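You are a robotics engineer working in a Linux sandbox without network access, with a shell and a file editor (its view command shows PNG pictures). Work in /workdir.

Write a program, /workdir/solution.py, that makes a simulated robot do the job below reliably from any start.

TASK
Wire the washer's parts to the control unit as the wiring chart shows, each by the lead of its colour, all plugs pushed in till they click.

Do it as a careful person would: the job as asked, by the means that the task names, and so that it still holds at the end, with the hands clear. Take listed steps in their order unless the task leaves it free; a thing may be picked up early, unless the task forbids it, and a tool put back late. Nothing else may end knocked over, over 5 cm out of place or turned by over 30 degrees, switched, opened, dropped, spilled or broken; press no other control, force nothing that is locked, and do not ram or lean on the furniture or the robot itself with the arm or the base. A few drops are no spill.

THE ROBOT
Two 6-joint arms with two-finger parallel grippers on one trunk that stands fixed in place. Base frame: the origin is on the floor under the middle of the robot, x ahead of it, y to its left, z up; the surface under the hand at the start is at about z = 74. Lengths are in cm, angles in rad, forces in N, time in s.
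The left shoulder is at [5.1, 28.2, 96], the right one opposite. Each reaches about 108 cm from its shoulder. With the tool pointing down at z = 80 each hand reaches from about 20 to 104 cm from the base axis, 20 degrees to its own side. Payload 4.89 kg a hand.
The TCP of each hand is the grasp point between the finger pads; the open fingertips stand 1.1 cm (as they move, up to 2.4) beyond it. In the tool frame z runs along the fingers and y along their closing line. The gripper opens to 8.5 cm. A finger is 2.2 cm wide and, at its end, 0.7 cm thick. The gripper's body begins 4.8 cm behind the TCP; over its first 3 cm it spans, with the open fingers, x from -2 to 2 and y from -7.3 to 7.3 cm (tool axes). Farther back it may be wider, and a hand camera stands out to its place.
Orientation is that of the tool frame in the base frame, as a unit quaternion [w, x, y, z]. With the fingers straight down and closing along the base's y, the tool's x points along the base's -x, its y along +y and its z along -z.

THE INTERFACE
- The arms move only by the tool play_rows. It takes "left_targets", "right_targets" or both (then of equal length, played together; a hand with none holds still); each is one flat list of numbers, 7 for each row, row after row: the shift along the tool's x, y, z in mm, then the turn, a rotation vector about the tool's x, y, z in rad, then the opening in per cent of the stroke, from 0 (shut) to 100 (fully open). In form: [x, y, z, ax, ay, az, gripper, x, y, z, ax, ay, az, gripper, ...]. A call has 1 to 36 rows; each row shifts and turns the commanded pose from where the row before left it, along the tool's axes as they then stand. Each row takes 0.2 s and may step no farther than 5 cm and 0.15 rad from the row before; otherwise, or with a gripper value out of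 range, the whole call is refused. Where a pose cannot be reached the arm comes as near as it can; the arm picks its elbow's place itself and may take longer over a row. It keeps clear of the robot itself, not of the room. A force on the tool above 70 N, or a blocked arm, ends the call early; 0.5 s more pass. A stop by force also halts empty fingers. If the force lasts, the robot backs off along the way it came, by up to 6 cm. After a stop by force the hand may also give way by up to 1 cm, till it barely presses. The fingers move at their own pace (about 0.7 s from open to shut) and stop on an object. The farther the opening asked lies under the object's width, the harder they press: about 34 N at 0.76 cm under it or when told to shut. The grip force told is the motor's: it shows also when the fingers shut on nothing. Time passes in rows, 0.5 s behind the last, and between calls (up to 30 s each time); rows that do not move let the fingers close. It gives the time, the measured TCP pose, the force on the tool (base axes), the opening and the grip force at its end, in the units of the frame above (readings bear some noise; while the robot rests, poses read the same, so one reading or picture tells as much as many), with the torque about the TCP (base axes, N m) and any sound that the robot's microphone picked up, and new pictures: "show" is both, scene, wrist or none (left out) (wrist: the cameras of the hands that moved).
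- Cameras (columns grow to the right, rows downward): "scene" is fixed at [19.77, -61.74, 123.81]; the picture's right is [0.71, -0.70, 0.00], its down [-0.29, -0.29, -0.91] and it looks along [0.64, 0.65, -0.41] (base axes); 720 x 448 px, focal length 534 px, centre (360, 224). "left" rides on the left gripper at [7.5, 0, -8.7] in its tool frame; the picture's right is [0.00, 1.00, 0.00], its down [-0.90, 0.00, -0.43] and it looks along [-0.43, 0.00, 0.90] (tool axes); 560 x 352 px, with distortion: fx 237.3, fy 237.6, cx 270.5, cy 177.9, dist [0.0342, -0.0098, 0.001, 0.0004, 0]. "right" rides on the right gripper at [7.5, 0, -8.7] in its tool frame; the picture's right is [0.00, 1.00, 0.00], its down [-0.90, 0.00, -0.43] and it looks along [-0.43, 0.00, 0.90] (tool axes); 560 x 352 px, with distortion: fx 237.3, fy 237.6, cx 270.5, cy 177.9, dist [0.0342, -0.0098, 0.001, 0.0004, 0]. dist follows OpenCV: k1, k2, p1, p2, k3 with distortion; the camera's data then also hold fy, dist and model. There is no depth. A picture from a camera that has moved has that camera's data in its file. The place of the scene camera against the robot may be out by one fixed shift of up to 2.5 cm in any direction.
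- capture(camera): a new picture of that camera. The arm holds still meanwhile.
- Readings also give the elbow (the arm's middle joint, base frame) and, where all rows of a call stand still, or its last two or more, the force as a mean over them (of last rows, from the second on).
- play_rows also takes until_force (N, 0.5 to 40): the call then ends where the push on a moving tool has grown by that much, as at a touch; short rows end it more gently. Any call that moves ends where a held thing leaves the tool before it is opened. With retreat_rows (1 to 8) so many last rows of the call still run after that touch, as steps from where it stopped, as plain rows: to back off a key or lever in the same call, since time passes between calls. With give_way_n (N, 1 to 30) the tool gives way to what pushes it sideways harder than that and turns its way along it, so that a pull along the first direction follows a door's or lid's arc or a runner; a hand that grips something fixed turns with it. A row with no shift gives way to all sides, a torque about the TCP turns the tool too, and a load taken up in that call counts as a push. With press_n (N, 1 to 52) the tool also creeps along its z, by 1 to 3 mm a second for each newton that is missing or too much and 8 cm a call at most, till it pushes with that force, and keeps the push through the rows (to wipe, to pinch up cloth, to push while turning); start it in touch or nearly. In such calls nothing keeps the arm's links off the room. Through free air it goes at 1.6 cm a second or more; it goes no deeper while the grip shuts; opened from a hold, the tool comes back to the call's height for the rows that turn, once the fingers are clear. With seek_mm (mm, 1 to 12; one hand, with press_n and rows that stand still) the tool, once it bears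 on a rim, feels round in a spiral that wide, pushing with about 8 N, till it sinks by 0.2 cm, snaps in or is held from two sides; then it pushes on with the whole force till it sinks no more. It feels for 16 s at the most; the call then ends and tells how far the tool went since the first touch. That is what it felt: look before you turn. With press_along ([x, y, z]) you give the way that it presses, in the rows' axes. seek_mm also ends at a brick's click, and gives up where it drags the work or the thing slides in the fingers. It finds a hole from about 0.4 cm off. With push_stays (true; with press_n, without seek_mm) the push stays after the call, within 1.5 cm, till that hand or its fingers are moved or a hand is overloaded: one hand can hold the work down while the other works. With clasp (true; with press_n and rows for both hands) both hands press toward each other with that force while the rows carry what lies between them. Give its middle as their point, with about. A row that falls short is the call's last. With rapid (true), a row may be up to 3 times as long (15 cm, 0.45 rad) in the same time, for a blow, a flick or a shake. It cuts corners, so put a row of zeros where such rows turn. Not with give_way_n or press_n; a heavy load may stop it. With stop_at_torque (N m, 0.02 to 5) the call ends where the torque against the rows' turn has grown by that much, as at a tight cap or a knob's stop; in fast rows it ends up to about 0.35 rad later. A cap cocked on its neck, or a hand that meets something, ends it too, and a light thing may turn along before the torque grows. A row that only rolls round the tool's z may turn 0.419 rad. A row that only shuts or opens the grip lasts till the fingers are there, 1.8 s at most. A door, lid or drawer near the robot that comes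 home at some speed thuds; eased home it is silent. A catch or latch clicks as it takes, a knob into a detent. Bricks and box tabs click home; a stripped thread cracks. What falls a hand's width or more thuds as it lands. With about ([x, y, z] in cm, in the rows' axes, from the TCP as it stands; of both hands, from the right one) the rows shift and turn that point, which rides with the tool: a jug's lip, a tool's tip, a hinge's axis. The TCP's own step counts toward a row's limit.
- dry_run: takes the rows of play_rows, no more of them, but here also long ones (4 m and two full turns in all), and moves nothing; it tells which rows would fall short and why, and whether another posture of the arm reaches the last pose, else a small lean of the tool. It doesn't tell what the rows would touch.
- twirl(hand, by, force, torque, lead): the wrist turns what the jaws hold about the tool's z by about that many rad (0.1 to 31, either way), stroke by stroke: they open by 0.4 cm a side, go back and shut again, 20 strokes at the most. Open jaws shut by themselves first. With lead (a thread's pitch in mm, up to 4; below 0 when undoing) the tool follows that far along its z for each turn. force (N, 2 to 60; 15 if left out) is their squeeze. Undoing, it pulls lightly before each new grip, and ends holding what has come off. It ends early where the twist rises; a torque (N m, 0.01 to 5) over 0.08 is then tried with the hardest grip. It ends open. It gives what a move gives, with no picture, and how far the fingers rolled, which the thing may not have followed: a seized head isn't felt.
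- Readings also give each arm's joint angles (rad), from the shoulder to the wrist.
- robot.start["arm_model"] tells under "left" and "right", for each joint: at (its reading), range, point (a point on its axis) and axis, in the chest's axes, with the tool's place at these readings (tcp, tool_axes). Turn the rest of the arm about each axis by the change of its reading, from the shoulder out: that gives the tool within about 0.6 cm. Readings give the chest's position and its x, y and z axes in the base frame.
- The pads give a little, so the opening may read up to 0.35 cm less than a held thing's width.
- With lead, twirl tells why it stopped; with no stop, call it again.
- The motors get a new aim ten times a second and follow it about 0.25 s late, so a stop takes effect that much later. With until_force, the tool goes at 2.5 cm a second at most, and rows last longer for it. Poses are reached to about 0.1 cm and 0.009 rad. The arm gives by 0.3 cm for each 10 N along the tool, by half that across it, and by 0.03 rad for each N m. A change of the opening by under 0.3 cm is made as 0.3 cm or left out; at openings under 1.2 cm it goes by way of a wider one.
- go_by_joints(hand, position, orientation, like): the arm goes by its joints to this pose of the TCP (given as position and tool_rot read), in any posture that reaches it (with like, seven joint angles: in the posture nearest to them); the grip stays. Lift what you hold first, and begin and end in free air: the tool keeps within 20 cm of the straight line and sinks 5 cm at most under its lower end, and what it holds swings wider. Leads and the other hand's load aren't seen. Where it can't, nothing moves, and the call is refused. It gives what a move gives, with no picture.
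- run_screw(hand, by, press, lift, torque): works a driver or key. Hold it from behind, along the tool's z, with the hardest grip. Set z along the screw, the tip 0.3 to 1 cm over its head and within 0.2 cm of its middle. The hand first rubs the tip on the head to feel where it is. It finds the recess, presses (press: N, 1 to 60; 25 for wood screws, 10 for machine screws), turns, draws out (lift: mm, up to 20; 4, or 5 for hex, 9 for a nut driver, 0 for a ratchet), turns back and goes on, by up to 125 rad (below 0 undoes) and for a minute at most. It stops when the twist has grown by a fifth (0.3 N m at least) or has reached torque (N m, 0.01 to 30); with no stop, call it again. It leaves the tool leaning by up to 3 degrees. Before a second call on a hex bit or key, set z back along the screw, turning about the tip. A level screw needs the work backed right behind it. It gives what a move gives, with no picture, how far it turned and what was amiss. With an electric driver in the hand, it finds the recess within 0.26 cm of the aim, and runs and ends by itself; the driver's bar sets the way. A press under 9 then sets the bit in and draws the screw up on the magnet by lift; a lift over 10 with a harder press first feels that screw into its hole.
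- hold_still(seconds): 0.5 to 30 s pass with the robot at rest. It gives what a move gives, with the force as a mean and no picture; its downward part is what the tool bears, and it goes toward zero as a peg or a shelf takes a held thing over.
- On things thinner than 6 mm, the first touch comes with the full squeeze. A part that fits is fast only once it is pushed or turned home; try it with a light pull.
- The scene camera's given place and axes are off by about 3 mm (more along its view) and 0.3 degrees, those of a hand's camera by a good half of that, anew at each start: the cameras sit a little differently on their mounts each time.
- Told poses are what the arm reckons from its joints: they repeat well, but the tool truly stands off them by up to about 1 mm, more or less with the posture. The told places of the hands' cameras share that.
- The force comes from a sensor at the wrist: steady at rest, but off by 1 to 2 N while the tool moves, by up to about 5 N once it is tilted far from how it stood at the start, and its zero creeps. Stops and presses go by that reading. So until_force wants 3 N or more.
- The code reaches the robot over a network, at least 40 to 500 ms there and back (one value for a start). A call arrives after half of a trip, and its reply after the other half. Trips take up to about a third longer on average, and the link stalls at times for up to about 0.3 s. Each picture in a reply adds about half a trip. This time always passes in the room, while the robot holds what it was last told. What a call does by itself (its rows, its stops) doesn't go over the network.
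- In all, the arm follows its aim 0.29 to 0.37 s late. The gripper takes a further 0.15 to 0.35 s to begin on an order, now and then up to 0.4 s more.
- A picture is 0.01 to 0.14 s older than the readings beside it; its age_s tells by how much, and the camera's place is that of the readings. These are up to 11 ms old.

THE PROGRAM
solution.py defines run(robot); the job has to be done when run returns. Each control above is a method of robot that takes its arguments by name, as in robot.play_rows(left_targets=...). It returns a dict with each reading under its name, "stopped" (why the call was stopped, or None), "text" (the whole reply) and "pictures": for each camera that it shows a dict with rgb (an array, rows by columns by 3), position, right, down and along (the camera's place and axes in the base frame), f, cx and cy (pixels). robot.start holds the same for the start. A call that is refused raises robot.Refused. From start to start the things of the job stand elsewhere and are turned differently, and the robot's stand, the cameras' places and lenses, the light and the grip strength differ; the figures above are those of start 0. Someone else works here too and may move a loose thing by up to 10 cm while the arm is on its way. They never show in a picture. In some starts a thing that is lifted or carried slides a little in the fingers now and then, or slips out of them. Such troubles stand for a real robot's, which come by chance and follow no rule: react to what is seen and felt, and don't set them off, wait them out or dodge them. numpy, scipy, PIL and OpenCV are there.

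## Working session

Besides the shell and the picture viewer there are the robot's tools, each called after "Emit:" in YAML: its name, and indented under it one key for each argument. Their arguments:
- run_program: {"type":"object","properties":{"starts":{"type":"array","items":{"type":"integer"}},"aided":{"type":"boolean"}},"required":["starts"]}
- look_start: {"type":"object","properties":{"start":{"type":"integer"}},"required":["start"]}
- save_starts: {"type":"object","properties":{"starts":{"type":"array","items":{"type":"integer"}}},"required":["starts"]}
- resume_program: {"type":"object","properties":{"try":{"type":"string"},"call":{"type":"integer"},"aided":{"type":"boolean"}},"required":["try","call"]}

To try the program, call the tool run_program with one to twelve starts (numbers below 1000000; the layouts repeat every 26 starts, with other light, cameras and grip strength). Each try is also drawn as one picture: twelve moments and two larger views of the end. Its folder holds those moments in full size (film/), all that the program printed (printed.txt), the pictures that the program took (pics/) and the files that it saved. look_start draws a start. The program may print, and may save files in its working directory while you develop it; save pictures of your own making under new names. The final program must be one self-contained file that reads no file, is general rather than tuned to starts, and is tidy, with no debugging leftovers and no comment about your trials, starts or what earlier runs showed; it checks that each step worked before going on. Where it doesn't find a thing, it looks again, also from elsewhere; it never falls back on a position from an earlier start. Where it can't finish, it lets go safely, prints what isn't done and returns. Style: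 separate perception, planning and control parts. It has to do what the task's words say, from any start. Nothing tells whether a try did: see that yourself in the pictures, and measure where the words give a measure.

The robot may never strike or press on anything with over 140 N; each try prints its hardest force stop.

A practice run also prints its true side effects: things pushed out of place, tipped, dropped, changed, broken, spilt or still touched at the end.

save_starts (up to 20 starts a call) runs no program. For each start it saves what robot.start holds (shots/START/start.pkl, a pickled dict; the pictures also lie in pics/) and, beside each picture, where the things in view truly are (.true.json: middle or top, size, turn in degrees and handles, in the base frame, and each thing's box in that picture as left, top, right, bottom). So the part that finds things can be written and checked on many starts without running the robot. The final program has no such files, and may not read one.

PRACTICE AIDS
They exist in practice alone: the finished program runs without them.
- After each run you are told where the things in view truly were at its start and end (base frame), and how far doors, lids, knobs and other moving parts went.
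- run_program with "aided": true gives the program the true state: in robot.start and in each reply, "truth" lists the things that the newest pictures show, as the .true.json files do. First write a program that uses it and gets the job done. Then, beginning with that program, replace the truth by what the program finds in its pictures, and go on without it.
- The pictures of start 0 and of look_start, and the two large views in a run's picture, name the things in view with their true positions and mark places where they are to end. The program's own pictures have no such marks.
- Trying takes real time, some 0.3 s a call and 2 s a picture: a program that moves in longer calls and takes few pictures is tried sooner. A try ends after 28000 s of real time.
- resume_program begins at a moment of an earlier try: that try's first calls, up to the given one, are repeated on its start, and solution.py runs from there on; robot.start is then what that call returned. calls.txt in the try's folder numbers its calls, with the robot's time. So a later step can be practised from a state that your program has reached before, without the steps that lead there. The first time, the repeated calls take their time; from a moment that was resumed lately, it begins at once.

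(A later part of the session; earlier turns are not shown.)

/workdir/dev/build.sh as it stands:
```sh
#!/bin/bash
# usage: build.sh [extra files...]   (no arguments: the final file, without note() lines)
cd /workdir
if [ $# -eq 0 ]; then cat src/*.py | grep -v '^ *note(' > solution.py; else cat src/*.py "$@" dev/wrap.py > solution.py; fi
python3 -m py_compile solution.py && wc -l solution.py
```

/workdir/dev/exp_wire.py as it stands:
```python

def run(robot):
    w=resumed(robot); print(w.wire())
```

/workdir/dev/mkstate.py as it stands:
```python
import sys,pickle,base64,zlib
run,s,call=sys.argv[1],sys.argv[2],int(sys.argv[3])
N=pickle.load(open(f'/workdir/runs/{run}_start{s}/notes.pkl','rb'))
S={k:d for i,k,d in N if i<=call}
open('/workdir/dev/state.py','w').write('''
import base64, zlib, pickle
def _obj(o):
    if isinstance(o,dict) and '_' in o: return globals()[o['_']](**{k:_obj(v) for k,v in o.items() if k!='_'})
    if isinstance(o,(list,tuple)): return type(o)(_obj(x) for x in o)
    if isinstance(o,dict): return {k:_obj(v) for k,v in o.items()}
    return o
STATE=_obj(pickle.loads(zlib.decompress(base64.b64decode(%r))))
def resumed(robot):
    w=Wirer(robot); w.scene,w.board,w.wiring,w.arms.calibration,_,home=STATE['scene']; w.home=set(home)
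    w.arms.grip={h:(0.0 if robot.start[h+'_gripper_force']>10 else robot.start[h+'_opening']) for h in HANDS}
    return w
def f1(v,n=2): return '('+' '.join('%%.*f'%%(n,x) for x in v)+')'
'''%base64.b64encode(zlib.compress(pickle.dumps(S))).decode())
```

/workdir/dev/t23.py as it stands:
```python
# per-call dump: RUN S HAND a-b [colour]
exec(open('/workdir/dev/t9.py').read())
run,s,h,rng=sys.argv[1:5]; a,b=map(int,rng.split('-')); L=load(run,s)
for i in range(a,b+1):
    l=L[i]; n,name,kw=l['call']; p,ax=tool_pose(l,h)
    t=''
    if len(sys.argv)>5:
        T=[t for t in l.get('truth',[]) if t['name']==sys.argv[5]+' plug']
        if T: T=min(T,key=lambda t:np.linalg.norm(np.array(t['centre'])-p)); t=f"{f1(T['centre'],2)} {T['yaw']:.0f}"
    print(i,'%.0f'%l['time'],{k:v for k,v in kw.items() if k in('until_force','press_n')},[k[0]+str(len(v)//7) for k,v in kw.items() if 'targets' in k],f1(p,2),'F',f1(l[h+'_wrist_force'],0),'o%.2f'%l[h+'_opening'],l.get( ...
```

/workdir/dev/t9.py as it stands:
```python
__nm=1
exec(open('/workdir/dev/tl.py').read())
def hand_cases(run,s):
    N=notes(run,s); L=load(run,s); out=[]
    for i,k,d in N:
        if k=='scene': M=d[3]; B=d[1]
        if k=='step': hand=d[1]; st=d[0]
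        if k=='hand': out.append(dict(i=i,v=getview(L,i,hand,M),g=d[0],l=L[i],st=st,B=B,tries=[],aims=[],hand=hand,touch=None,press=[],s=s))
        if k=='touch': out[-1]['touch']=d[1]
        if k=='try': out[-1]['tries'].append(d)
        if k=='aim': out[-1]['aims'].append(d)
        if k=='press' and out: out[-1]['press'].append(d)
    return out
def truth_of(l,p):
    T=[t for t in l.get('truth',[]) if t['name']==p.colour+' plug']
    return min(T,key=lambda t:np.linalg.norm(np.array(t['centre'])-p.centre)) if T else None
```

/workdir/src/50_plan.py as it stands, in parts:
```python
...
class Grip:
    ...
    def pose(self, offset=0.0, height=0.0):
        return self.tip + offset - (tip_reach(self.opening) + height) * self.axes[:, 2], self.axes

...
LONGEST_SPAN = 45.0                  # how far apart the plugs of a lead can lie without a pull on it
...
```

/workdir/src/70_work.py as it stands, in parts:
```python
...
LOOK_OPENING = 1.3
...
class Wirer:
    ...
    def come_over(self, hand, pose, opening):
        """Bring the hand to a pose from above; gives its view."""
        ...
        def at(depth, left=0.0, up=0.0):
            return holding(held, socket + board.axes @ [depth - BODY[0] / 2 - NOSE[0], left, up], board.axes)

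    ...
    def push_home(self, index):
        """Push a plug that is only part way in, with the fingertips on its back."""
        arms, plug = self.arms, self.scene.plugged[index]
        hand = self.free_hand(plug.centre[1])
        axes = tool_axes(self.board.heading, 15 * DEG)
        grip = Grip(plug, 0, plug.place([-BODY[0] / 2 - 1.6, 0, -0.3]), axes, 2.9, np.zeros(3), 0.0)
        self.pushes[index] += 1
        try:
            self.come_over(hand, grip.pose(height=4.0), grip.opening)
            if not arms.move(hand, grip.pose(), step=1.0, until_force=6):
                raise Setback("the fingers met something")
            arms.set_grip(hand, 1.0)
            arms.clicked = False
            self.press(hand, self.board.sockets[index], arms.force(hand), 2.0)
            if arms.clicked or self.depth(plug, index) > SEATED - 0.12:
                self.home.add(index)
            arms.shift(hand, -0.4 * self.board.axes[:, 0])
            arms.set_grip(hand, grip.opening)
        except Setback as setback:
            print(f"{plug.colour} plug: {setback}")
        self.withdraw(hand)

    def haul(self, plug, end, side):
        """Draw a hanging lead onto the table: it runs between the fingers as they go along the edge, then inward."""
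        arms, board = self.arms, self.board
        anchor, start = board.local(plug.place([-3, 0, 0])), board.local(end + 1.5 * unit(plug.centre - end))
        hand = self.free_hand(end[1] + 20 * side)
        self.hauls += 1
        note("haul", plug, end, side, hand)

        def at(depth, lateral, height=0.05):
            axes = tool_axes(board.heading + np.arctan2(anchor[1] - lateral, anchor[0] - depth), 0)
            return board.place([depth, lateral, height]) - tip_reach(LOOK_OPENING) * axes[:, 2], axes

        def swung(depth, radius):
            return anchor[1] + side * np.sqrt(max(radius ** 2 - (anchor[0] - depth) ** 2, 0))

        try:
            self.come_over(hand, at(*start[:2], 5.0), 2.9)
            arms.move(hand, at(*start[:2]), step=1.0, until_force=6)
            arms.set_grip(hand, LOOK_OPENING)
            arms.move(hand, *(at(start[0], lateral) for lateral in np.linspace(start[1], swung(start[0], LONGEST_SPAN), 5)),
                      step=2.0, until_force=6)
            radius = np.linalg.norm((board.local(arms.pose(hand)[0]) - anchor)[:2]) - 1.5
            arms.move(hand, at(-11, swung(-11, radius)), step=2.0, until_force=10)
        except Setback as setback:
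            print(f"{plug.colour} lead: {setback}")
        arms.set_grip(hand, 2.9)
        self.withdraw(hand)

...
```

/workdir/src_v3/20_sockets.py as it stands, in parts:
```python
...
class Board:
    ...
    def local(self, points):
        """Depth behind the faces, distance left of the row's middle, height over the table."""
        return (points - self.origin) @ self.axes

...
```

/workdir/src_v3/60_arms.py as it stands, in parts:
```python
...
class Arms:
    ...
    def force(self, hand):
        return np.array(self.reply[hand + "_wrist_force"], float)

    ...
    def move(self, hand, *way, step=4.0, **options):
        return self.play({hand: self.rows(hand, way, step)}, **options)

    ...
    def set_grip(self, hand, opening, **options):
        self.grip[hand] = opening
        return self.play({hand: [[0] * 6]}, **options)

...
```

View /workdir/view/a.png

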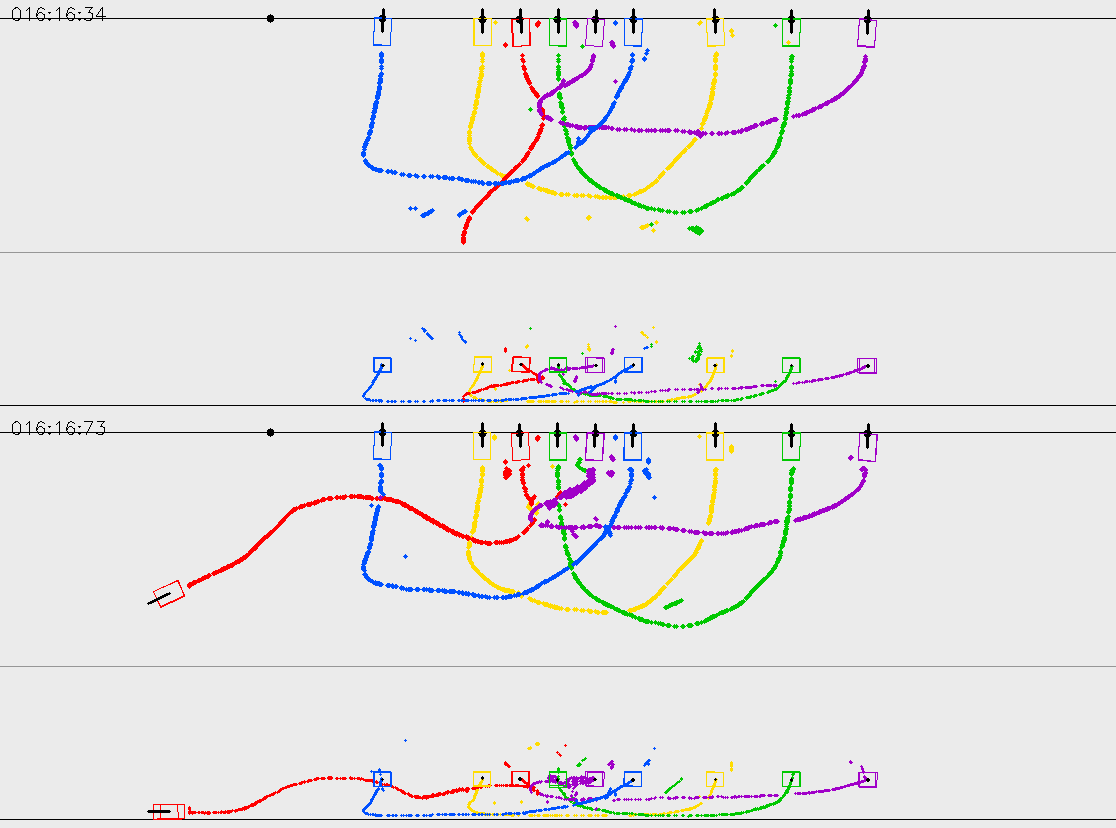

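```bash
cd /workdir; python3 - <<'E'
p='src/70_work.py'; s=open(p).read()
a=s.index('        try:\n            self.come_over(hand, at(*start[:2], 5.0), 2.9)'); b=s.index('        except Setback as setback:\n            print(f"{plug.colour} lead')
s=s[:a]+'''        def draw(depth, radius):
            lateral = anchor[1] + side * np.sqrt(max(radius ** 2 - (anchor[0] - depth) ** 2, 0))
            for _ in range(5):
                if arms.move(hand, at(depth, lateral), step=2.0, until_force=8) or np.linalg.norm(arms.force(hand)) > 7:
                    break

        try:
            self.come_over(hand, at(*start[:2], 5.0), 2.9)
            arms.move(hand, at(*start[:2]), step=1.0, until_force=6)
            arms.set_grip(hand, LOOK_OPENING)
            draw(start[0], LONGEST_SPAN - 4)
            draw(-11, np.linalg.norm((board.local(arms.pose(hand)[0]) - anchor)[:2]) - 1.5)
'''+s[b:]
old='''        def swung(depth, radius):
            return anchor[1] + side * np.sqrt(max(radius ** 2 - (anchor[0] - depth) ** 2, 0))

'''
assert old in s; s=s.replace(old,'')
open(p,'w').write(s)
E
python3 dev/mkstate.py 012 17 310; dev/build.sh dev/state.py dev/exp_wire.py
```

```text
1659 solution.py
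```

Emit:
resume_program:
  try: "012_start17"
  call: 310
  aided: true

```text
start 17: the program ran to its end; ended at 951 s after 55 calls; force stops 0; side effects: none; picture: runs/017_start17/film.png
truly, at the start (base frame, cm): red lead middle [75.8, 6.2, 74.4]; red plug middle [80.0, 33.8, 74.8], turned -9.0 degrees; red plug middle [69.5, -21.1, 74.8], turned 167.0 degrees; blue lead middle [80.6, 10.7, 74.5]; blue plug middle [83.1, 38.6, 74.8], turned -4.0 degrees; blue plug middle [82.1, -16.9, 74.8], turned -167.0 degrees; yellow lead middle [78.9, -1.4, 74.4]; yellow plug middle [80.6, 26.4, 74.8], turned 1.0 degrees; yellow plug middle [73.7, -29.0, 74.8], turned 166.0 degrees; green lead middle [74.4, -13.1, 74.3]; green plug middle [67.8, 14.1, 74.8], turned 11.0 degrees; green plug middle [79.1, -40.6, 74.8], turned -168.0 degrees; purple lead middle [69.8, -3.6, 74.4]; purple plug middle [73.0, 24.0, 74.8], turned 1.0 degrees; purple plug middle [70.0, -31.0, 74.8], turned -168.0 degrees
truly, at the end (base frame, cm): red lead middle [73.0, 10.6, 75.9]; red plug middle [85.0, 27.0, 78.5], turned -90.0 degrees; red plug middle [84.8, -0.9, 78.5], turned -87.0 degrees; blue lead middle [73.0, -0.8, 75.7]; blue plug middle [85.0, 14.5, 78.5], turned -91.0 degrees; blue plug middle [85.0, -13.4, 78.5], turned -89.0 degrees; yellow lead middle [72.5, -7.3, 75.8]; yellow plug middle [84.9, 3.5, 78.5], turned -93.0 degrees; yellow plug middle [85.0, -22.5, 78.5], turned -90.0 degrees; green lead middle [75.3, -16.8, 76.2]; green plug middle [85.0, -31.0, 78.5], turned 89.0 degrees; purple lead middle [73.0, -22.6, 76.3]; purple plug middle [85.0, -9.2, 78.5], turned -90.0 degrees; purple plug middle [85.0, -39.5, 78.5], turned -91.0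 degrees
[]
```

```bash
cd /workdir; python3 dev/tl.py 017 17 | cut -c1-500; python3 dev/t23.py 017 17 left 15-36 green | cut -c1-170;
```

```text
== 17
#7 1+9/9 R gre(63.3 -47.0 75.0) h-105 r90 p-0 f0.85 ->shift q1 c0.12 (0.5 0.0 0.4) o4.9 e0 z(0 32) spin-1 spot(67.9 -42.0) z(-0.74 0.00 -0.67) pin[gre(67.9 -42.0 75.1) h-91 r10 p-0 f0.83 at (-11.1 6.8 -2.0)] flat[gre(66.7 -42.3 74.7) h-120 r-0 p-1 f0.84] q0 c0.03 (-0.3 0.0 -0.1) o2.9 e0 z(14 0) |hand (-0.03 0.13) (1 -0) s(-0.02 -0.00) |t(-0.06 0.15) -0 | (0.54 -0.01 0.02)(-0 0 -1) |P13.0 0.49 click
#54 0+10/10
15 856 {'until_force': 5} ['r4'] (59.96 36.31 95.96) F (-0 -1 1) o1.27   (84.90 -4.90 78.40) -93
16 862 {} ['l16'] (67.84 -26.14 88.89) F (3 -2 1) o0.00   (67.90 -42.60 75.00) 0
17 863 {} ['l4'] (68.16 -26.11 83.56) F (3 -2 1) o0.00   (67.90 -42.60 75.00) 0
18 865 {} ['l5'] (75.07 -29.14 79.47) F (2 -2 1) o0.00   (67.90 -42.60 75.00) -1
19 868 {'until_force': 4} ['l4'] (75.11 -29.14 76.32) F (4 -3 3) o0.00  stopped in row 4 (left hand): the force on the tool changed by as much (67.90 -42.60 75.00) -1
20 869 {} ['l1'] (75.11 -29.14 76.29) F (2 -2 6) o0.00   (67.90 -42.60 75.00) -1
21 870 {} ['r1'] (75.11 -29.14 76.29) F (3 -3 6) o0.00   (66.50 -42.70 74.80) -29
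22 872 {} ['r4'] (75.11 -29.14 76.29) F (3 -3 6) o0.00   (66.50 -42.70 74.80) -29
23 875 {} ['r13'] (75.11 -29.14 76.29) F (4 -3 6) o0.00   (66.50 -42.70 74.80) -29
24 877 {} ['r5'] (75.11 -29.14 76.29) F (3 -2 6) o0.00   (66.50 -42.70 74.80) -29
25 879 {} ['r4'] (75.11 -29.14 76.29) F (3 -2 6) o0.00   (66.50 -42.70 74.80) -29
26 881 {} ['r5'] (75.11 -29.14 76.29) F (3 -2 6) o0.00   (66.50 -42.70 74.80) -30
27 882 {} ['r2'] (75.11 -29.14 76.29) F (3 -1 6) o0.00   (66.50 -42.70 74.80) -30
28 884 {'until_force': 6} ['r3'] (75.11 -29.14 76.29) F (3 -2 6) o0.00   (66.50 -42.70 74.80) -30
29 885 {} ['r1'] (75.11 -29.14 76.29) F (3 -2 6) o0.00   (66.50 -42.70 74.80) -31
30 886 {} ['l3'] (75.19 -25.37 79.23) F (3 -3 1) o0.00   (66.50 -42.70 74.80) -30
31 888 {} ['l3'] (75.07 -25.33 90.01) F (3 -2 1) o0.00   (66.50 -42.70 74.80) -30
32 892 {} ['l15'] (59.74 36.26 95.76) F (0 -0 0) o0.00   (84.90 -4.90 78.40) -93
33 902 {'until_force': 18} ['r24'] (59.75 36.31 95.75) F (0 -0 0) o0.00   (84.90 -4.90 78.40) -93
34 903 {} ['r3'] (59.75 36.31 95.75) F (0 -0 0) o0.00   (84.90 -4.90 78.40) -93
35 904 {} ['r3'] (59.75 36.31 95.75) F (0 -0 0) o0.00   (84.90 -4.90 78.40) -93
36 906 {} ['r2'] (59.75 36.32 95.76) F (0 -0 1) o0.00   (84.90 -4.90 78.40) -93
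```

View /workdir/runs/017_start17/film.png

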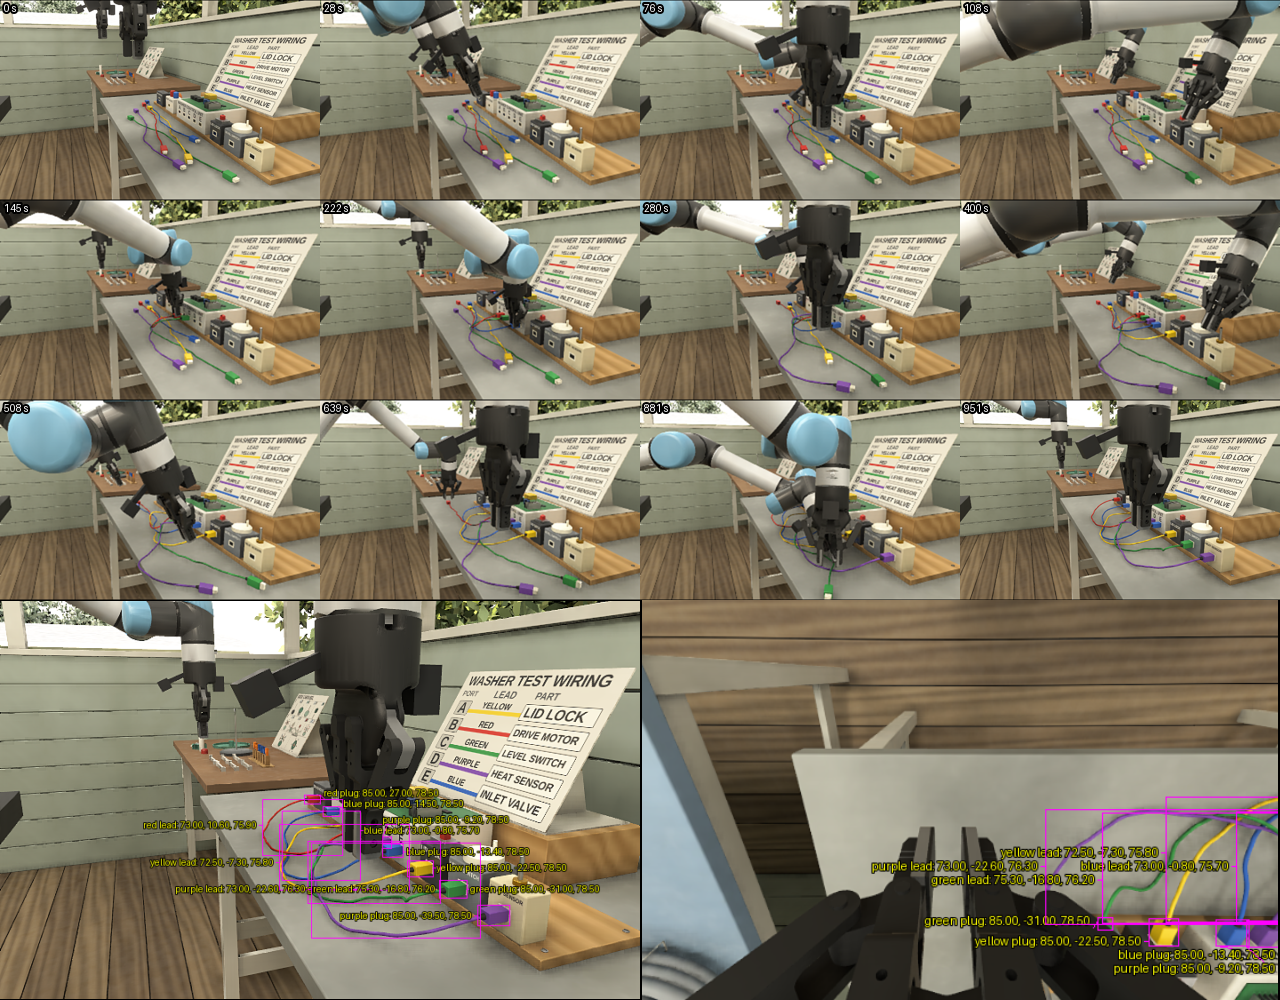

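```bash
cd /workdir
dev/build.sh /dev/null
```

```text
1643 solution.py
```

Emit:
run_program:
  starts: [24,25,42,43,45,26,27,28,29,30,32,36]
  aided: true

```text
start 24: the program ran to its end; ended at 805 s after 335 calls; force stops 0; side effects: none; picture: runs/018_start24/film.png
truly, at the start (base frame, cm): red lead middle [74.6, 13.9, 74.4]; red plug middle [79.5, 41.3, 74.8], turned -10.0 degrees; red plug middle [75.7, -13.4, 74.8], turned -168.0 degrees; blue lead middle [82.7, 7.2, 74.3]; blue plug middle [80.7, 35.2, 74.8], turned 4.0 degrees; blue plug middle [84.7, -20.9, 74.8], turned -176.0 degrees; yellow lead middle [78.7, -2.4, 74.3]; yellow plug middle [79.2, 25.7, 74.8], turned -1.0 degrees; yellow plug middle [78.3, -30.5, 74.8], turned 179.0 degrees; green lead middle [66.0, -8.7, 74.3]; green plug middle [68.0, 19.3, 74.8], turned -5.0 degrees; green plug middle [64.1, -36.8, 74.8], turned 176.0 degrees; purple lead middle [71.0, -2.6, 74.3]; purple plug middle [72.5, 25.2, 74.8], turned -15.0 degrees; purple plug middle [68.6, -30.5, 74.8], turned 170.0 degrees
truly, at the end (base frame, cm): red lead middle [73.0, 15.2, 75.9]; red plug middle [85.0, 32.0, 78.5], turned -89.0 degrees; red plug middle [85.0, 4.2, 78.5], turned -88.0 degrees; blue lead middle [73.1, 6.8, 75.8]; blue plug middle [85.0, 19.5, 78.5], turned -90.0 degrees; blue plug middle [85.0, -8.4, 78.5], turned -89.0 degrees; yellow lead middle [73.1, -6.9, 75.5]; yellow plug middle [85.0, 8.4, 78.5], turned -90.0 degrees; yellow plug middle [85.0, -17.5, 78.5], turned -89.0 degrees; green lead middle [72.2, -10.5, 75.9]; green plug middle [85.0, 0.0, 78.5], turned -91.0 degrees; green plug middle [85.0, -26.0, 78.5], turned -91.0 degrees; purple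 lead middle [75.3, -14.4, 76.7]; purple plug middle [85.0, -4.2, 78.5], turned -91.0 degrees
Done: all plugs are home.

start 25: the program ran to its end; ended at 1549 s after 630 calls; force stops 0; side effects: none; picture: runs/018_start25/film.png
truly, at the start (base frame, cm): red lead middle [81.5, 16.4, 74.3]; red plug middle [80.9, 44.4, 74.8], turned 1.0 degrees; red plug middle [82.7, -11.4, 74.8], turned 179.0 degrees; blue lead middle [78.5, 8.2, 74.4]; blue plug middle [82.8, 35.9, 74.8], turned -10.0 degrees; blue plug middle [75.9, -19.7, 74.8], turned 178.0 degrees; yellow lead middle [78.3, 5.4, 74.4]; yellow plug middle [73.9, 33.1, 74.8], turned 10.0 degrees; yellow plug middle [84.3, -22.0, 74.8], turned -163.0 degrees; green lead middle [66.9, -0.7, 74.3]; green plug middle [67.2, 27.4, 74.8], turned -1.0 degrees; green plug middle [66.5, -28.8, 74.8], turned 179.0 degrees; purple lead middle [80.7, -11.9, 74.4]; purple plug middle [83.7, 16.0, 74.8], turned -6.0 degrees; purple plug middle [77.7, -39.8, 74.8], turned 173.0 degrees
truly, at the end (base frame, cm): red lead middle [75.3, 15.0, 75.6]; red plug middle [85.0, 32.0, 78.5], turned -91.0 degrees; red plug middle [85.0, 4.2, 78.5], turned -89.0 degrees; blue lead middle [74.2, 3.4, 75.7]; blue plug middle [85.0, 19.5, 78.5], turned -90.0 degrees; blue plug middle [85.0, -8.4, 78.5], turned -88.0 degrees; yellow lead middle [73.0, -8.0, 75.4]; yellow plug middle [85.0, 8.4, 78.5], turned -89.0 degrees; yellow plug middle [67.8, -34.5, 74.9], turned 170.0 degrees; green lead middle [72.9, -15.6, 75.7]; green plug middle [85.0, 0.0, 78.4], turned -90.0 degrees; green plug middle [85.0, -26.1, 78.5], turned -88.0 degrees; purple lead middle [73.0, -18.9, 75.5]; purple plug middle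 [85.0, -4.2, 78.5], turned -90.0 degrees
red plug: stopped in row 8 (right hand): the held thing left the tool; the commanded pose is now the measured one
yellow plug: it didn't stay flat
yellow plug: it didn't stay flat
yellow plug: it didn't stay flat
yellow plug: it didn't stay flat
Not done: the yellow lead is not plugged into its part.

start 42: the program ran to its end; ended at 1098 s after 381 calls; force stops 0; side effects: none; picture: runs/018_start42/film.png
truly, at the start (base frame, cm): red lead middle [64.2, 8.6, 74.4]; red plug middle [63.2, 36.5, 74.8], turned 0.0 degrees; red plug middle [69.2, -18.6, 74.8], turned -172.0 degrees; blue lead middle [75.2, 5.6, 74.3]; blue plug middle [74.1, 33.7, 74.8], turned 4.0 degrees; blue plug middle [74.1, -22.4, 74.8], turned 171.0 degrees; yellow lead middle [82.8, -1.0, 74.3]; yellow plug middle [81.5, 27.1, 74.8], turned 2.0 degrees; yellow plug middle [84.3, -29.0, 74.8], turned -177.0 degrees; green lead middle [67.8, 1.5, 74.3]; green plug middle [72.7, 29.0, 74.8], turned -21.0 degrees; green plug middle [67.9, -26.5, 74.8], turned -177.0 degrees; purple lead middle [79.3, -14.9, 74.3]; purple plug middle [83.9, 12.9, 74.8], turned -8.0 degrees; purple plug middle [75.3, -42.7, 74.8], turned 172.0 degrees
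truly, at the end (base frame, cm): red lead middle [75.3, 12.5, 76.9]; red plug middle [85.0, 32.0, 78.5], turned -90.0 degrees; red plug middle [85.0, 4.2, 78.5], turned -90.0 degrees; blue lead middle [71.7, 5.5, 75.7]; blue plug middle [85.0, 19.5, 78.5], turned -90.0 degrees; blue plug middle [85.0, -8.4, 78.5], turned -90.0 degrees; yellow lead middle [73.0, -4.2, 75.7]; yellow plug middle [85.0, 8.4, 78.5], turned -91.0 degrees; yellow plug middle [84.9, -17.6, 78.5], turned -88.0 degrees; green lead middle [71.5, -14.3, 75.9]; green plug middle [85.0, 0.0, 78.5], turned -90.0 degrees; green plug middle [85.0, -26.0, 78.5], turned -90.0 degrees; purple lead middle [73.2, -16.7, 75.8]; purple plug middle [85.0, -4.2, 78.5], turned -90.0 degrees; purple plug middle [85.0, -34.5, 78.5], turned -91.0 degrees
yellow plug: stopped in row 6 (right hand): the held thing left the tool; the commanded pose is now the measured one
Done: all plugs are home.

start 43: the program ran to its end; ended at 1097 s after 435 calls; force stops 0; side effects: none; picture: runs/018_start43/film.png
truly, at the start (base frame, cm): red lead middle [75.8, 6.2, 74.4]; red plug middle [80.0, 33.8, 74.8], turned -9.0 degrees; red plug middle [69.5, -21.1, 74.8], turned 167.0 degrees; blue lead middle [80.6, 10.7, 74.5]; blue plug middle [83.1, 38.6, 74.8], turned -4.0 degrees; blue plug middle [82.1, -16.9, 74.8], turned -167.0 degrees; yellow lead middle [78.9, -1.4, 74.4]; yellow plug middle [80.6, 26.4, 74.8], turned 1.0 degrees; yellow plug middle [73.7, -29.0, 74.8], turned 166.0 degrees; green lead middle [74.4, -13.1, 74.3]; green plug middle [67.8, 14.1, 74.8], turned 11.0 degrees; green plug middle [79.1, -40.6, 74.8], turned -168.0 degrees; purple lead middle [69.8, -3.6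, 74.4]; purple plug middle [73.0, 24.0, 74.8], turned 1.0 degrees; purple plug middle [70.0, -31.0, 74.8], turned -168.0 degrees
truly, at the end (base frame, cm): red lead middle [73.9, 9.6, 75.9]; red plug middle [85.0, 27.0, 78.5], turned -88.0 degrees; red plug middle [85.0, -0.8, 78.5], turned -89.0 degrees; blue lead middle [74.4, -0.1, 75.7]; blue plug middle [85.0, 14.5, 78.5], turned -91.0 degrees; blue plug middle [85.0, -13.4, 78.5], turned -89.0 degrees; yellow lead middle [75.8, -10.0, 76.0]; yellow plug middle [85.0, 3.4, 78.5], turned -91.0 degrees; yellow plug middle [85.0, -22.5, 78.5], turned -90.0 degrees; green lead middle [75.6, -20.4, 75.9]; green plug middle [85.0, -5.0, 78.5], turned -89.0 degrees; green plug middle [84.9, -31.0, 78.5], turned -90.0 degrees; purple lead middle [73.6, -24.5, 76.0]; purple plug middle [85.0, -9.2, 78.5], turned -89.0 degrees; purple plug middle [85.0, -39.5, 78.5], turned -90.0 degrees
green plug: it didn't stay flat
yellow plug: stopped in row 15 (right hand): the held thing left the tool; the commanded pose is now the measured one
Done: all plugs are home.

start 45: the program ran to its end; ended at 886 s after 317 calls; force stops 0; side effects: none; picture: runs/018_start45/film.png
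truly, at the start (base frame, cm): red lead middle [69.9, 11.9, 74.3]; red plug middle [71.0, 40.0, 74.8], turned -2.0 degrees; red plug middle [68.6, -16.2, 74.8], turned 173.0 degrees; blue lead middle [73.3, 2.2, 74.4]; blue plug middle [76.9, 29.9, 74.8], turned -6.0 degrees; blue plug middle [69.0, -25.4, 74.8], turned 172.0 degrees; yellow lead middle [80.4, -1.6, 74.3]; yellow plug middle [81.3, 26.5, 74.8], turned -2.0 degrees; yellow plug middle [79.6, -29.7, 74.8], turned 178.0 degrees; green lead middle [66.0, -6.3, 74.3]; green plug middle [66.4, 21.8, 74.8], turned -1.0 degrees; green plug middle [65.5, -34.4, 74.8], turned 179.0 degrees; purple lead middle [74.4, 3.2, 74.3]; purple plug middle [72.7, 30.8, 74.8], turned -12.0 degrees; purple plug middle [74.4, -24.2, 74.8], turned 161.0 degrees
truly, at the end (base frame, cm): red lead middle [73.6, 14.1, 75.9]; red plug middle [85.0, 32.0, 78.5], turned -90.0 degrees; red plug middle [85.0, 4.2, 78.5], turned -89.0 degrees; blue lead middle [74.2, 0.9, 76.2]; blue plug middle [85.0, 19.5, 78.5], turned -89.0 degrees; blue plug middle [85.0, -8.4, 78.5], turned -89.0 degrees; yellow lead middle [72.3, -7.8, 75.9]; yellow plug middle [85.0, 8.4, 78.5], turned -89.0 degrees; yellow plug middle [85.0, -17.5, 78.5], turned -89.0 degrees; green lead middle [71.6, -11.7, 76.1]; green plug middle [85.0, 0.0, 78.5], turned -90.0 degrees; green plug middle [85.0, -26.0, 78.5], turned -91.0 degrees; purple lead middle [76.3, -13.6, 76.5]; purple plug middle [85.0, -4.2, 78.5], turned -92.0 degrees; purple plug middle [85.0, -34.5, 78.5], turned 89.0 degrees
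Done: all plugs are home.

start 26: the program ran to its end; ended at 942 s after 370 calls; force stops 0; side effects: none; picture: runs/018_start26/film.png
truly, at the start (base frame, cm): red lead middle [78.9, 3.8, 74.5]; red plug middle [73.0, 31.2, 74.8], turned 9.0 degrees; red plug middle [82.8, -24.0, 74.8], turned -178.0 degrees; blue lead middle [77.4, 0.2, 74.3]; blue plug middle [78.4, 27.9, 74.8], turned 4.0 degrees; blue plug middle [76.3, -27.5, 74.8], turned -178.0 degrees; yellow lead middle [80.1, -10.7, 74.3]; yellow plug middle [80.7, 16.9, 74.8], turned 3.0 degrees; yellow plug middle [78.4, -38.3, 74.8], turned -177.0 degrees; green lead middle [66.8, -3.6, 74.3]; green plug middle [68.3, 24.5, 74.8], turned -3.0 degrees; green plug middle [65.2, -31.6, 74.8], turned 177.0 degrees; purple lead middle [73.7, -10.5, 74.3]; purple plug middle [73.0, 17.6, 74.8], turned 1.0 degrees; purple plug middle [74.4, -38.6, 74.8], turned -179.0 degrees
truly, at the end (base frame, cm): red lead middle [75.6, 7.4, 76.5]; red plug middle [85.0, 26.9, 78.5], turned -88.0 degrees; red plug middle [85.0, -0.8, 78.5], turned -89.0 degrees; blue lead middle [73.7, 1.7, 75.7]; blue plug middle [85.0, 14.5, 78.5], turned -92.0 degrees; blue plug middle [85.0, -13.4, 78.5], turned -90.0 degrees; yellow lead middle [74.7, -13.4, 75.6]; yellow plug middle [85.0, 3.4, 78.5], turned -90.0 degrees; yellow plug middle [85.0, -22.5, 78.5], turned -90.0 degrees; green lead middle [71.7, -16.3, 75.5]; green plug middle [85.0, -5.0, 78.5], turned -90.0 degrees; green plug middle [85.0, -31.0, 78.5], turned -91.0 degrees; purple lead middle [73.4, -21.9, 76.3]; purple plug middle [84.9, -9.1, 78.5], turned -93.0 degrees; purple plug middle [85.0, -39.5, 78.5], turned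 -90.0 degrees
Done: all plugs are home.

start 27: the program ran to its end; ended at 787 s after 351 calls; force stops 0; side effects: none; picture: runs/018_start27/film.png
truly, at the start (base frame, cm): red lead middle [68.5, -0.5, 74.3]; red plug middle [67.3, 27.5, 74.8], turned 2.0 degrees; red plug middle [69.7, -28.6, 74.8], turned -178.0 degrees; blue lead middle [79.1, -1.7, 74.4]; blue plug middle [73.1, 25.7, 74.8], turned 12.0 degrees; blue plug middle [84.8, -29.1, 74.8], turned -171.0 degrees; yellow lead middle [79.8, -6.7, 74.3]; yellow plug middle [84.5, 20.7, 74.8], turned -5.0 degrees; yellow plug middle [76.5, -34.0, 74.8], turned -177.0 degrees; green lead middle [64.4, -15.7, 74.3]; green plug middle [64.0, 12.4, 74.8], turned 1.0 degrees; green plug middle [64.7, -43.8, 74.8], turned -179.0 degrees; purple lead middle [72.8, -16.8, 74.3]; purple plug middle [73.1, 11.3, 74.8], turned 0.0 degrees; purple plug middle [72.6, -44.9, 74.8], turned 180.0 degrees
truly, at the end (base frame, cm): red lead middle [74.9, 2.5, 76.7]; red plug middle [85.0, 22.0, 78.5], turned -89.0 degrees; red plug middle [85.0, -5.8, 78.5], turned -88.0 degrees; blue lead middle [72.3, -3.7, 75.5]; blue plug middle [85.0, 9.5, 78.5], turned -90.0 degrees; blue plug middle [84.9, -18.4, 78.5], turned -91.0 degrees; yellow lead middle [73.4, -10.8, 75.6]; yellow plug middle [85.0, -1.6, 78.5], turned -91.0 degrees; yellow plug middle [85.0, -27.5, 78.5], turned -89.0 degrees; green lead middle [71.5, -23.2, 76.0]; green plug middle [85.0, -10.0, 78.5], turned -90.0 degrees; green plug middle [85.0, -36.0, 78.5], turned -89.0 degrees; purple lead middle [74.0, -25.9, 76.0]; purple plug middle [85.0, -14.2, 78.5], turned -92.0 degrees; purple plug middle [85.0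, -44.5, 78.5], turned -91.0 degrees
Done: all plugs are home.

start 28: the program ran to its end; ended at 753 s after 316 calls; force stops 0; side effects: none; picture: runs/018_start28/film.png
truly, at the start (base frame, cm): red lead middle [69.7, 13.6, 74.3]; red plug middle [71.0, 41.7, 74.8], turned -3.0 degrees; red plug middle [69.2, -14.4, 74.8], turned -178.0 degrees; blue lead middle [81.2, 16.9, 74.3]; blue plug middle [84.5, 44.8, 74.8], turned -6.0 degrees; blue plug middle [75.2, -10.5, 74.8], turned 158.0 degrees; yellow lead middle [80.3, -7.3, 74.3]; yellow plug middle [80.4, 20.7, 74.8], turned 2.0 degrees; yellow plug middle [77.9, -35.3, 74.8], turned 174.0 degrees; green lead middle [67.4, 0.3, 74.3]; green plug middle [66.8, 28.4, 74.8], turned 2.0 degrees; green plug middle [68.3, -27.7, 74.8], turned -177.0 degrees; purple lead middle [78.5, 6.9, 74.3]; purple plug middle [79.1, 35.0, 74.8], turned -1.0 degrees; purple plug middle [78.2, -21.2, 75.1], turned -178.0 degrees
truly, at the end (base frame, cm): red lead middle [73.6, 19.0, 76.2]; red plug middle [85.0, 37.0, 78.5], turned -90.0 degrees; red plug middle [85.0, 9.1, 78.5], turned -87.0 degrees; blue lead middle [72.2, 12.5, 75.4]; blue plug middle [85.0, 24.5, 78.5], turned -91.0 degrees; blue plug middle [84.9, -3.4, 78.4], turned -89.0 degrees; yellow lead middle [77.4, -3.0, 76.1]; yellow plug middle [85.0, 13.4, 78.5], turned -90.0 degrees; yellow plug middle [85.0, -12.5, 78.5], turned -89.0 degrees; green lead middle [71.5, -6.7, 76.0]; green plug middle [85.0, 5.0, 78.5], turned -91.0 degrees; green plug middle [85.0, -21.0, 78.5], turned -91.0 degrees; purple lead middle [75.6, -9.3, 76.4]; purple plug middle [85.0, 0.8, 78.5], turned -91.0 degrees; purple plug middle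 [85.0, -29.5, 78.4], turned 89.0 degrees
Done: all plugs are home.

start 29: the program ran to its end; ended at 1058 s after 375 calls; force stops 0; side effects: none; picture: runs/018_start29/film.png
truly, at the start (base frame, cm): red lead middle [81.8, 2.2, 74.4]; red plug middle [80.2, 30.2, 74.8], turned 3.0 degrees; red plug middle [83.9, -25.8, 74.8], turned -179.0 degrees; blue lead middle [77.9, -5.8, 74.3]; blue plug middle [77.7, 22.3, 74.8], turned 0.0 degrees; blue plug middle [78.1, -33.9, 74.8], turned -180.0 degrees; yellow lead middle [82.9, -19.9, 74.3]; yellow plug middle [84.5, 8.1, 74.8], turned -3.0 degrees; yellow plug middle [81.5, -47.9, 74.8], turned 177.0 degrees; green lead middle [66.5, -3.4, 74.4]; green plug middle [67.1, 24.0, 74.8], turned 13.0 degrees; green plug middle [64.1, -31.0, 74.8], turned 177.0 degrees; purple lead middle [69.8, -15.4, 74.3]; purple plug middle [63.6, 11.9, 74.8], turned 13.0 degrees; purple plug middle [74.9, -43.0, 74.8], turned -169.0 degrees
truly, at the end (base frame, cm): red lead middle [73.5, 4.6, 75.8]; red plug middle [85.0, 22.0, 78.5], turned -89.0 degrees; red plug middle [85.0, -5.8, 78.5], turned -89.0 degrees; blue lead middle [71.7, -5.0, 75.8]; blue plug middle [85.0, 9.5, 78.5], turned -90.0 degrees; blue plug middle [85.0, -18.4, 78.5], turned -90.0 degrees; yellow lead middle [71.8, -16.4, 75.7]; yellow plug middle [85.0, -1.6, 78.5], turned -91.0 degrees; yellow plug middle [85.0, -27.5, 78.5], turned -90.0 degrees; green lead middle [71.8, -22.0, 76.0]; green plug middle [85.0, -10.0, 78.5], turned -90.0 degrees; green plug middle [85.0, -36.0, 78.5], turned -90.0 degrees; purple lead middle [74.6, -25.1, 77.1]; purple plug middle [85.0, -14.2, 78.5], turned -92.0 degrees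; purple plug middle [85.0, -44.5, 78.5], turned -90.0 degrees
Done: all plugs are home.

start 30: the program ran to its end; ended at 874 s after 371 calls; force stops 0; side effects: none; picture: runs/018_start30/film.png
truly, at the start (base frame, cm): red lead middle [69.5, 1.7, 74.3]; red plug middle [69.1, 29.8, 74.8], turned 1.0 degrees; red plug middle [69.8, -26.4, 74.8], turned -179.0 degrees; blue lead middle [80.5, -2.8, 74.4]; blue plug middle [81.4, 24.6, 74.8], turned 13.0 degrees; blue plug middle [77.2, -30.4, 74.8], turned 175.0 degrees; yellow lead middle [82.7, -14.6, 74.3]; yellow plug middle [85.0, 13.3, 74.8], turned -2.0 degrees; yellow plug middle [80.2, -42.4, 74.8], turned 175.0 degrees; green lead middle [64.4, -9.5, 74.3]; green plug middle [64.3, 18.5, 74.8], turned 0.0 degrees; green plug middle [64.6, -37.7, 74.8], turned -180.0 degrees; purple lead middle [81.0, 0.3, 74.4]; purple plug middle [76.2, 28.0, 74.8], turned 6.0 degrees; purple plug middle [85.0, -27.5, 74.8], turned -179.0 degrees
truly, at the end (base frame, cm): red lead middle [73.0, 9.8, 76.0]; red plug middle [85.0, 27.0, 78.5], turned -89.0 degrees; red plug middle [85.0, -0.8, 78.5], turned -90.0 degrees; blue lead middle [74.9, -2.9, 76.0]; blue plug middle [85.0, 14.5, 78.5], turned -90.0 degrees; blue plug middle [85.0, -13.4, 78.5], turned -89.0 degrees; yellow lead middle [73.4, -13.6, 76.0]; yellow plug middle [85.0, 3.4, 78.5], turned -90.0 degrees; yellow plug middle [85.0, -22.5, 78.5], turned -89.0 degrees; green lead middle [72.1, -15.8, 76.0]; green plug middle [85.0, -5.0, 78.5], turned -91.0 degrees; green plug middle [85.0, -31.0, 78.5], turned -91.0 degrees; purple lead middle [76.2, -18.9, 76.8]; purple plug middle [85.0, -9.2, 78.5], turned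 -91.0 degrees; purple plug middle [84.9, -39.4, 78.5], turned 88.0 degrees
Done: all plugs are home.

start 32: the program ran to its end; ended at 900 s after 373 calls; force stops 0; side effects: none; picture: runs/018_start32/film.png
truly, at the start (base frame, cm): red lead middle [71.5, 20.9, 74.4]; red plug middle [73.5, 48.9, 74.8], turned -4.0 degrees; red plug middle [69.7, -7.1, 74.8], turned 176.0 degrees; blue lead middle [72.7, 15.1, 74.4]; blue plug middle [67.4, 42.7, 74.8], turned 11.0 degrees; blue plug middle [78.3, -12.4, 74.8], turned -173.0 degrees; yellow lead middle [81.6, 4.2, 74.3]; yellow plug middle [82.6, 32.2, 74.8], turned -2.0 degrees; yellow plug middle [80.6, -23.9, 74.8], turned 178.0 degrees; green lead middle [72.4, 14.7, 74.4]; green plug middle [74.9, 42.7, 74.8], turned -8.0 degrees; green plug middle [71.7, -13.3, 74.8], turned -180.0 degrees; purple lead middle [75.0, 1.3, 74.3]; purple plug middle [75.0, 29.3, 74.8], turned -2.0 degrees; purple plug middle [75.3, -26.7, 74.8], turned -179.0 degrees
truly, at the end (base frame, cm): red lead middle [74.8, 22.9, 76.3]; red plug middle [84.9, 41.9, 78.5], turned -87.0 degrees; red plug middle [84.9, 14.1, 78.5], turned -87.0 degrees; blue lead middle [71.9, 14.1, 75.8]; blue plug middle [84.9, 29.4, 78.5], turned -88.0 degrees; blue plug middle [85.0, 1.6, 78.5], turned -90.0 degrees; yellow lead middle [73.1, 1.6, 76.0]; yellow plug middle [85.0, 18.4, 78.5], turned -89.0 degrees; yellow plug middle [85.0, -7.5, 78.5], turned -89.0 degrees; green lead middle [71.5, -4.2, 75.9]; green plug middle [85.0, 10.0, 78.5], turned -90.0 degrees; green plug middle [85.0, -16.0, 78.5], turned -90.0 degrees; purple lead middle [73.7, -7.0, 75.8]; purple plug middle [85.0, 5.9, 78.5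], turned -92.0 degrees; purple plug middle [85.0, -24.5, 78.5], turned -90.0 degrees
yellow plug: stopped in row 2 (left hand): the held thing left the tool; the commanded pose is now the measured one
Done: all plugs are home.

start 36: the program ran to its end; ended at 993 s after 394 calls; force stops 0; side effects: none; picture: runs/018_start36/film.png
truly, at the start (base frame, cm): red lead middle [84.1, 4.2, 74.3]; red plug middle [84.3, 32.3, 74.8], turned -1.0 degrees; red plug middle [83.4, -24.0, 74.8], turned 179.0 degrees; blue lead middle [77.1, 8.8, 74.3]; blue plug middle [78.1, 36.9, 74.8], turned -2.0 degrees; blue plug middle [76.3, -19.3, 74.8], turned 179.0 degrees; yellow lead middle [81.8, -3.6, 74.3]; yellow plug middle [81.8, 24.5, 74.8], turned 1.0 degrees; yellow plug middle [81.2, -31.6, 74.8], turned 177.0 degrees; green lead middle [72.3, -14.7, 74.3]; green plug middle [66.6, 12.6, 74.8], turned -1.0 degrees; green plug middle [77.5, -42.2, 74.8], turned -174.0 degrees; purple lead middle [73.9, -10.9, 74.6]; purple plug middle [74.8, 16.4, 74.8], turned 6.0 degrees; purple plug middle [69.4, -38.1, 74.8], turned 177.0 degrees
truly, at the end (base frame, cm): red lead middle [74.9, 14.0, 75.8]; red plug middle [85.0, 32.0, 78.5], turned -90.0 degrees; red plug middle [85.0, 4.2, 78.5], turned -89.0 degrees; blue lead middle [72.5, 8.3, 75.8]; blue plug middle [85.0, 19.5, 78.5], turned -91.0 degrees; blue plug middle [85.0, -8.4, 78.5], turned -91.0 degrees; yellow lead middle [74.5, -8.6, 75.6]; yellow plug middle [85.0, 8.4, 78.5], turned -89.0 degrees; yellow plug middle [85.0, -17.5, 78.5], turned -89.0 degrees; green lead middle [71.7, -11.2, 75.6]; green plug middle [85.0, 0.0, 78.5], turned -90.0 degrees; green plug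 middle [85.0, -26.0, 78.5], turned -91.0 degrees; purple lead middle [73.9, -15.9, 76.1]; purple plug middle [85.0, -4.2, 78.5], turned -92.0 degrees; purple plug middle [85.0, -34.5, 78.5], turned -91.0 degrees
red plug: it didn't stay flat
red plug: it didn't stay flat
Done: all plugs are home.
```

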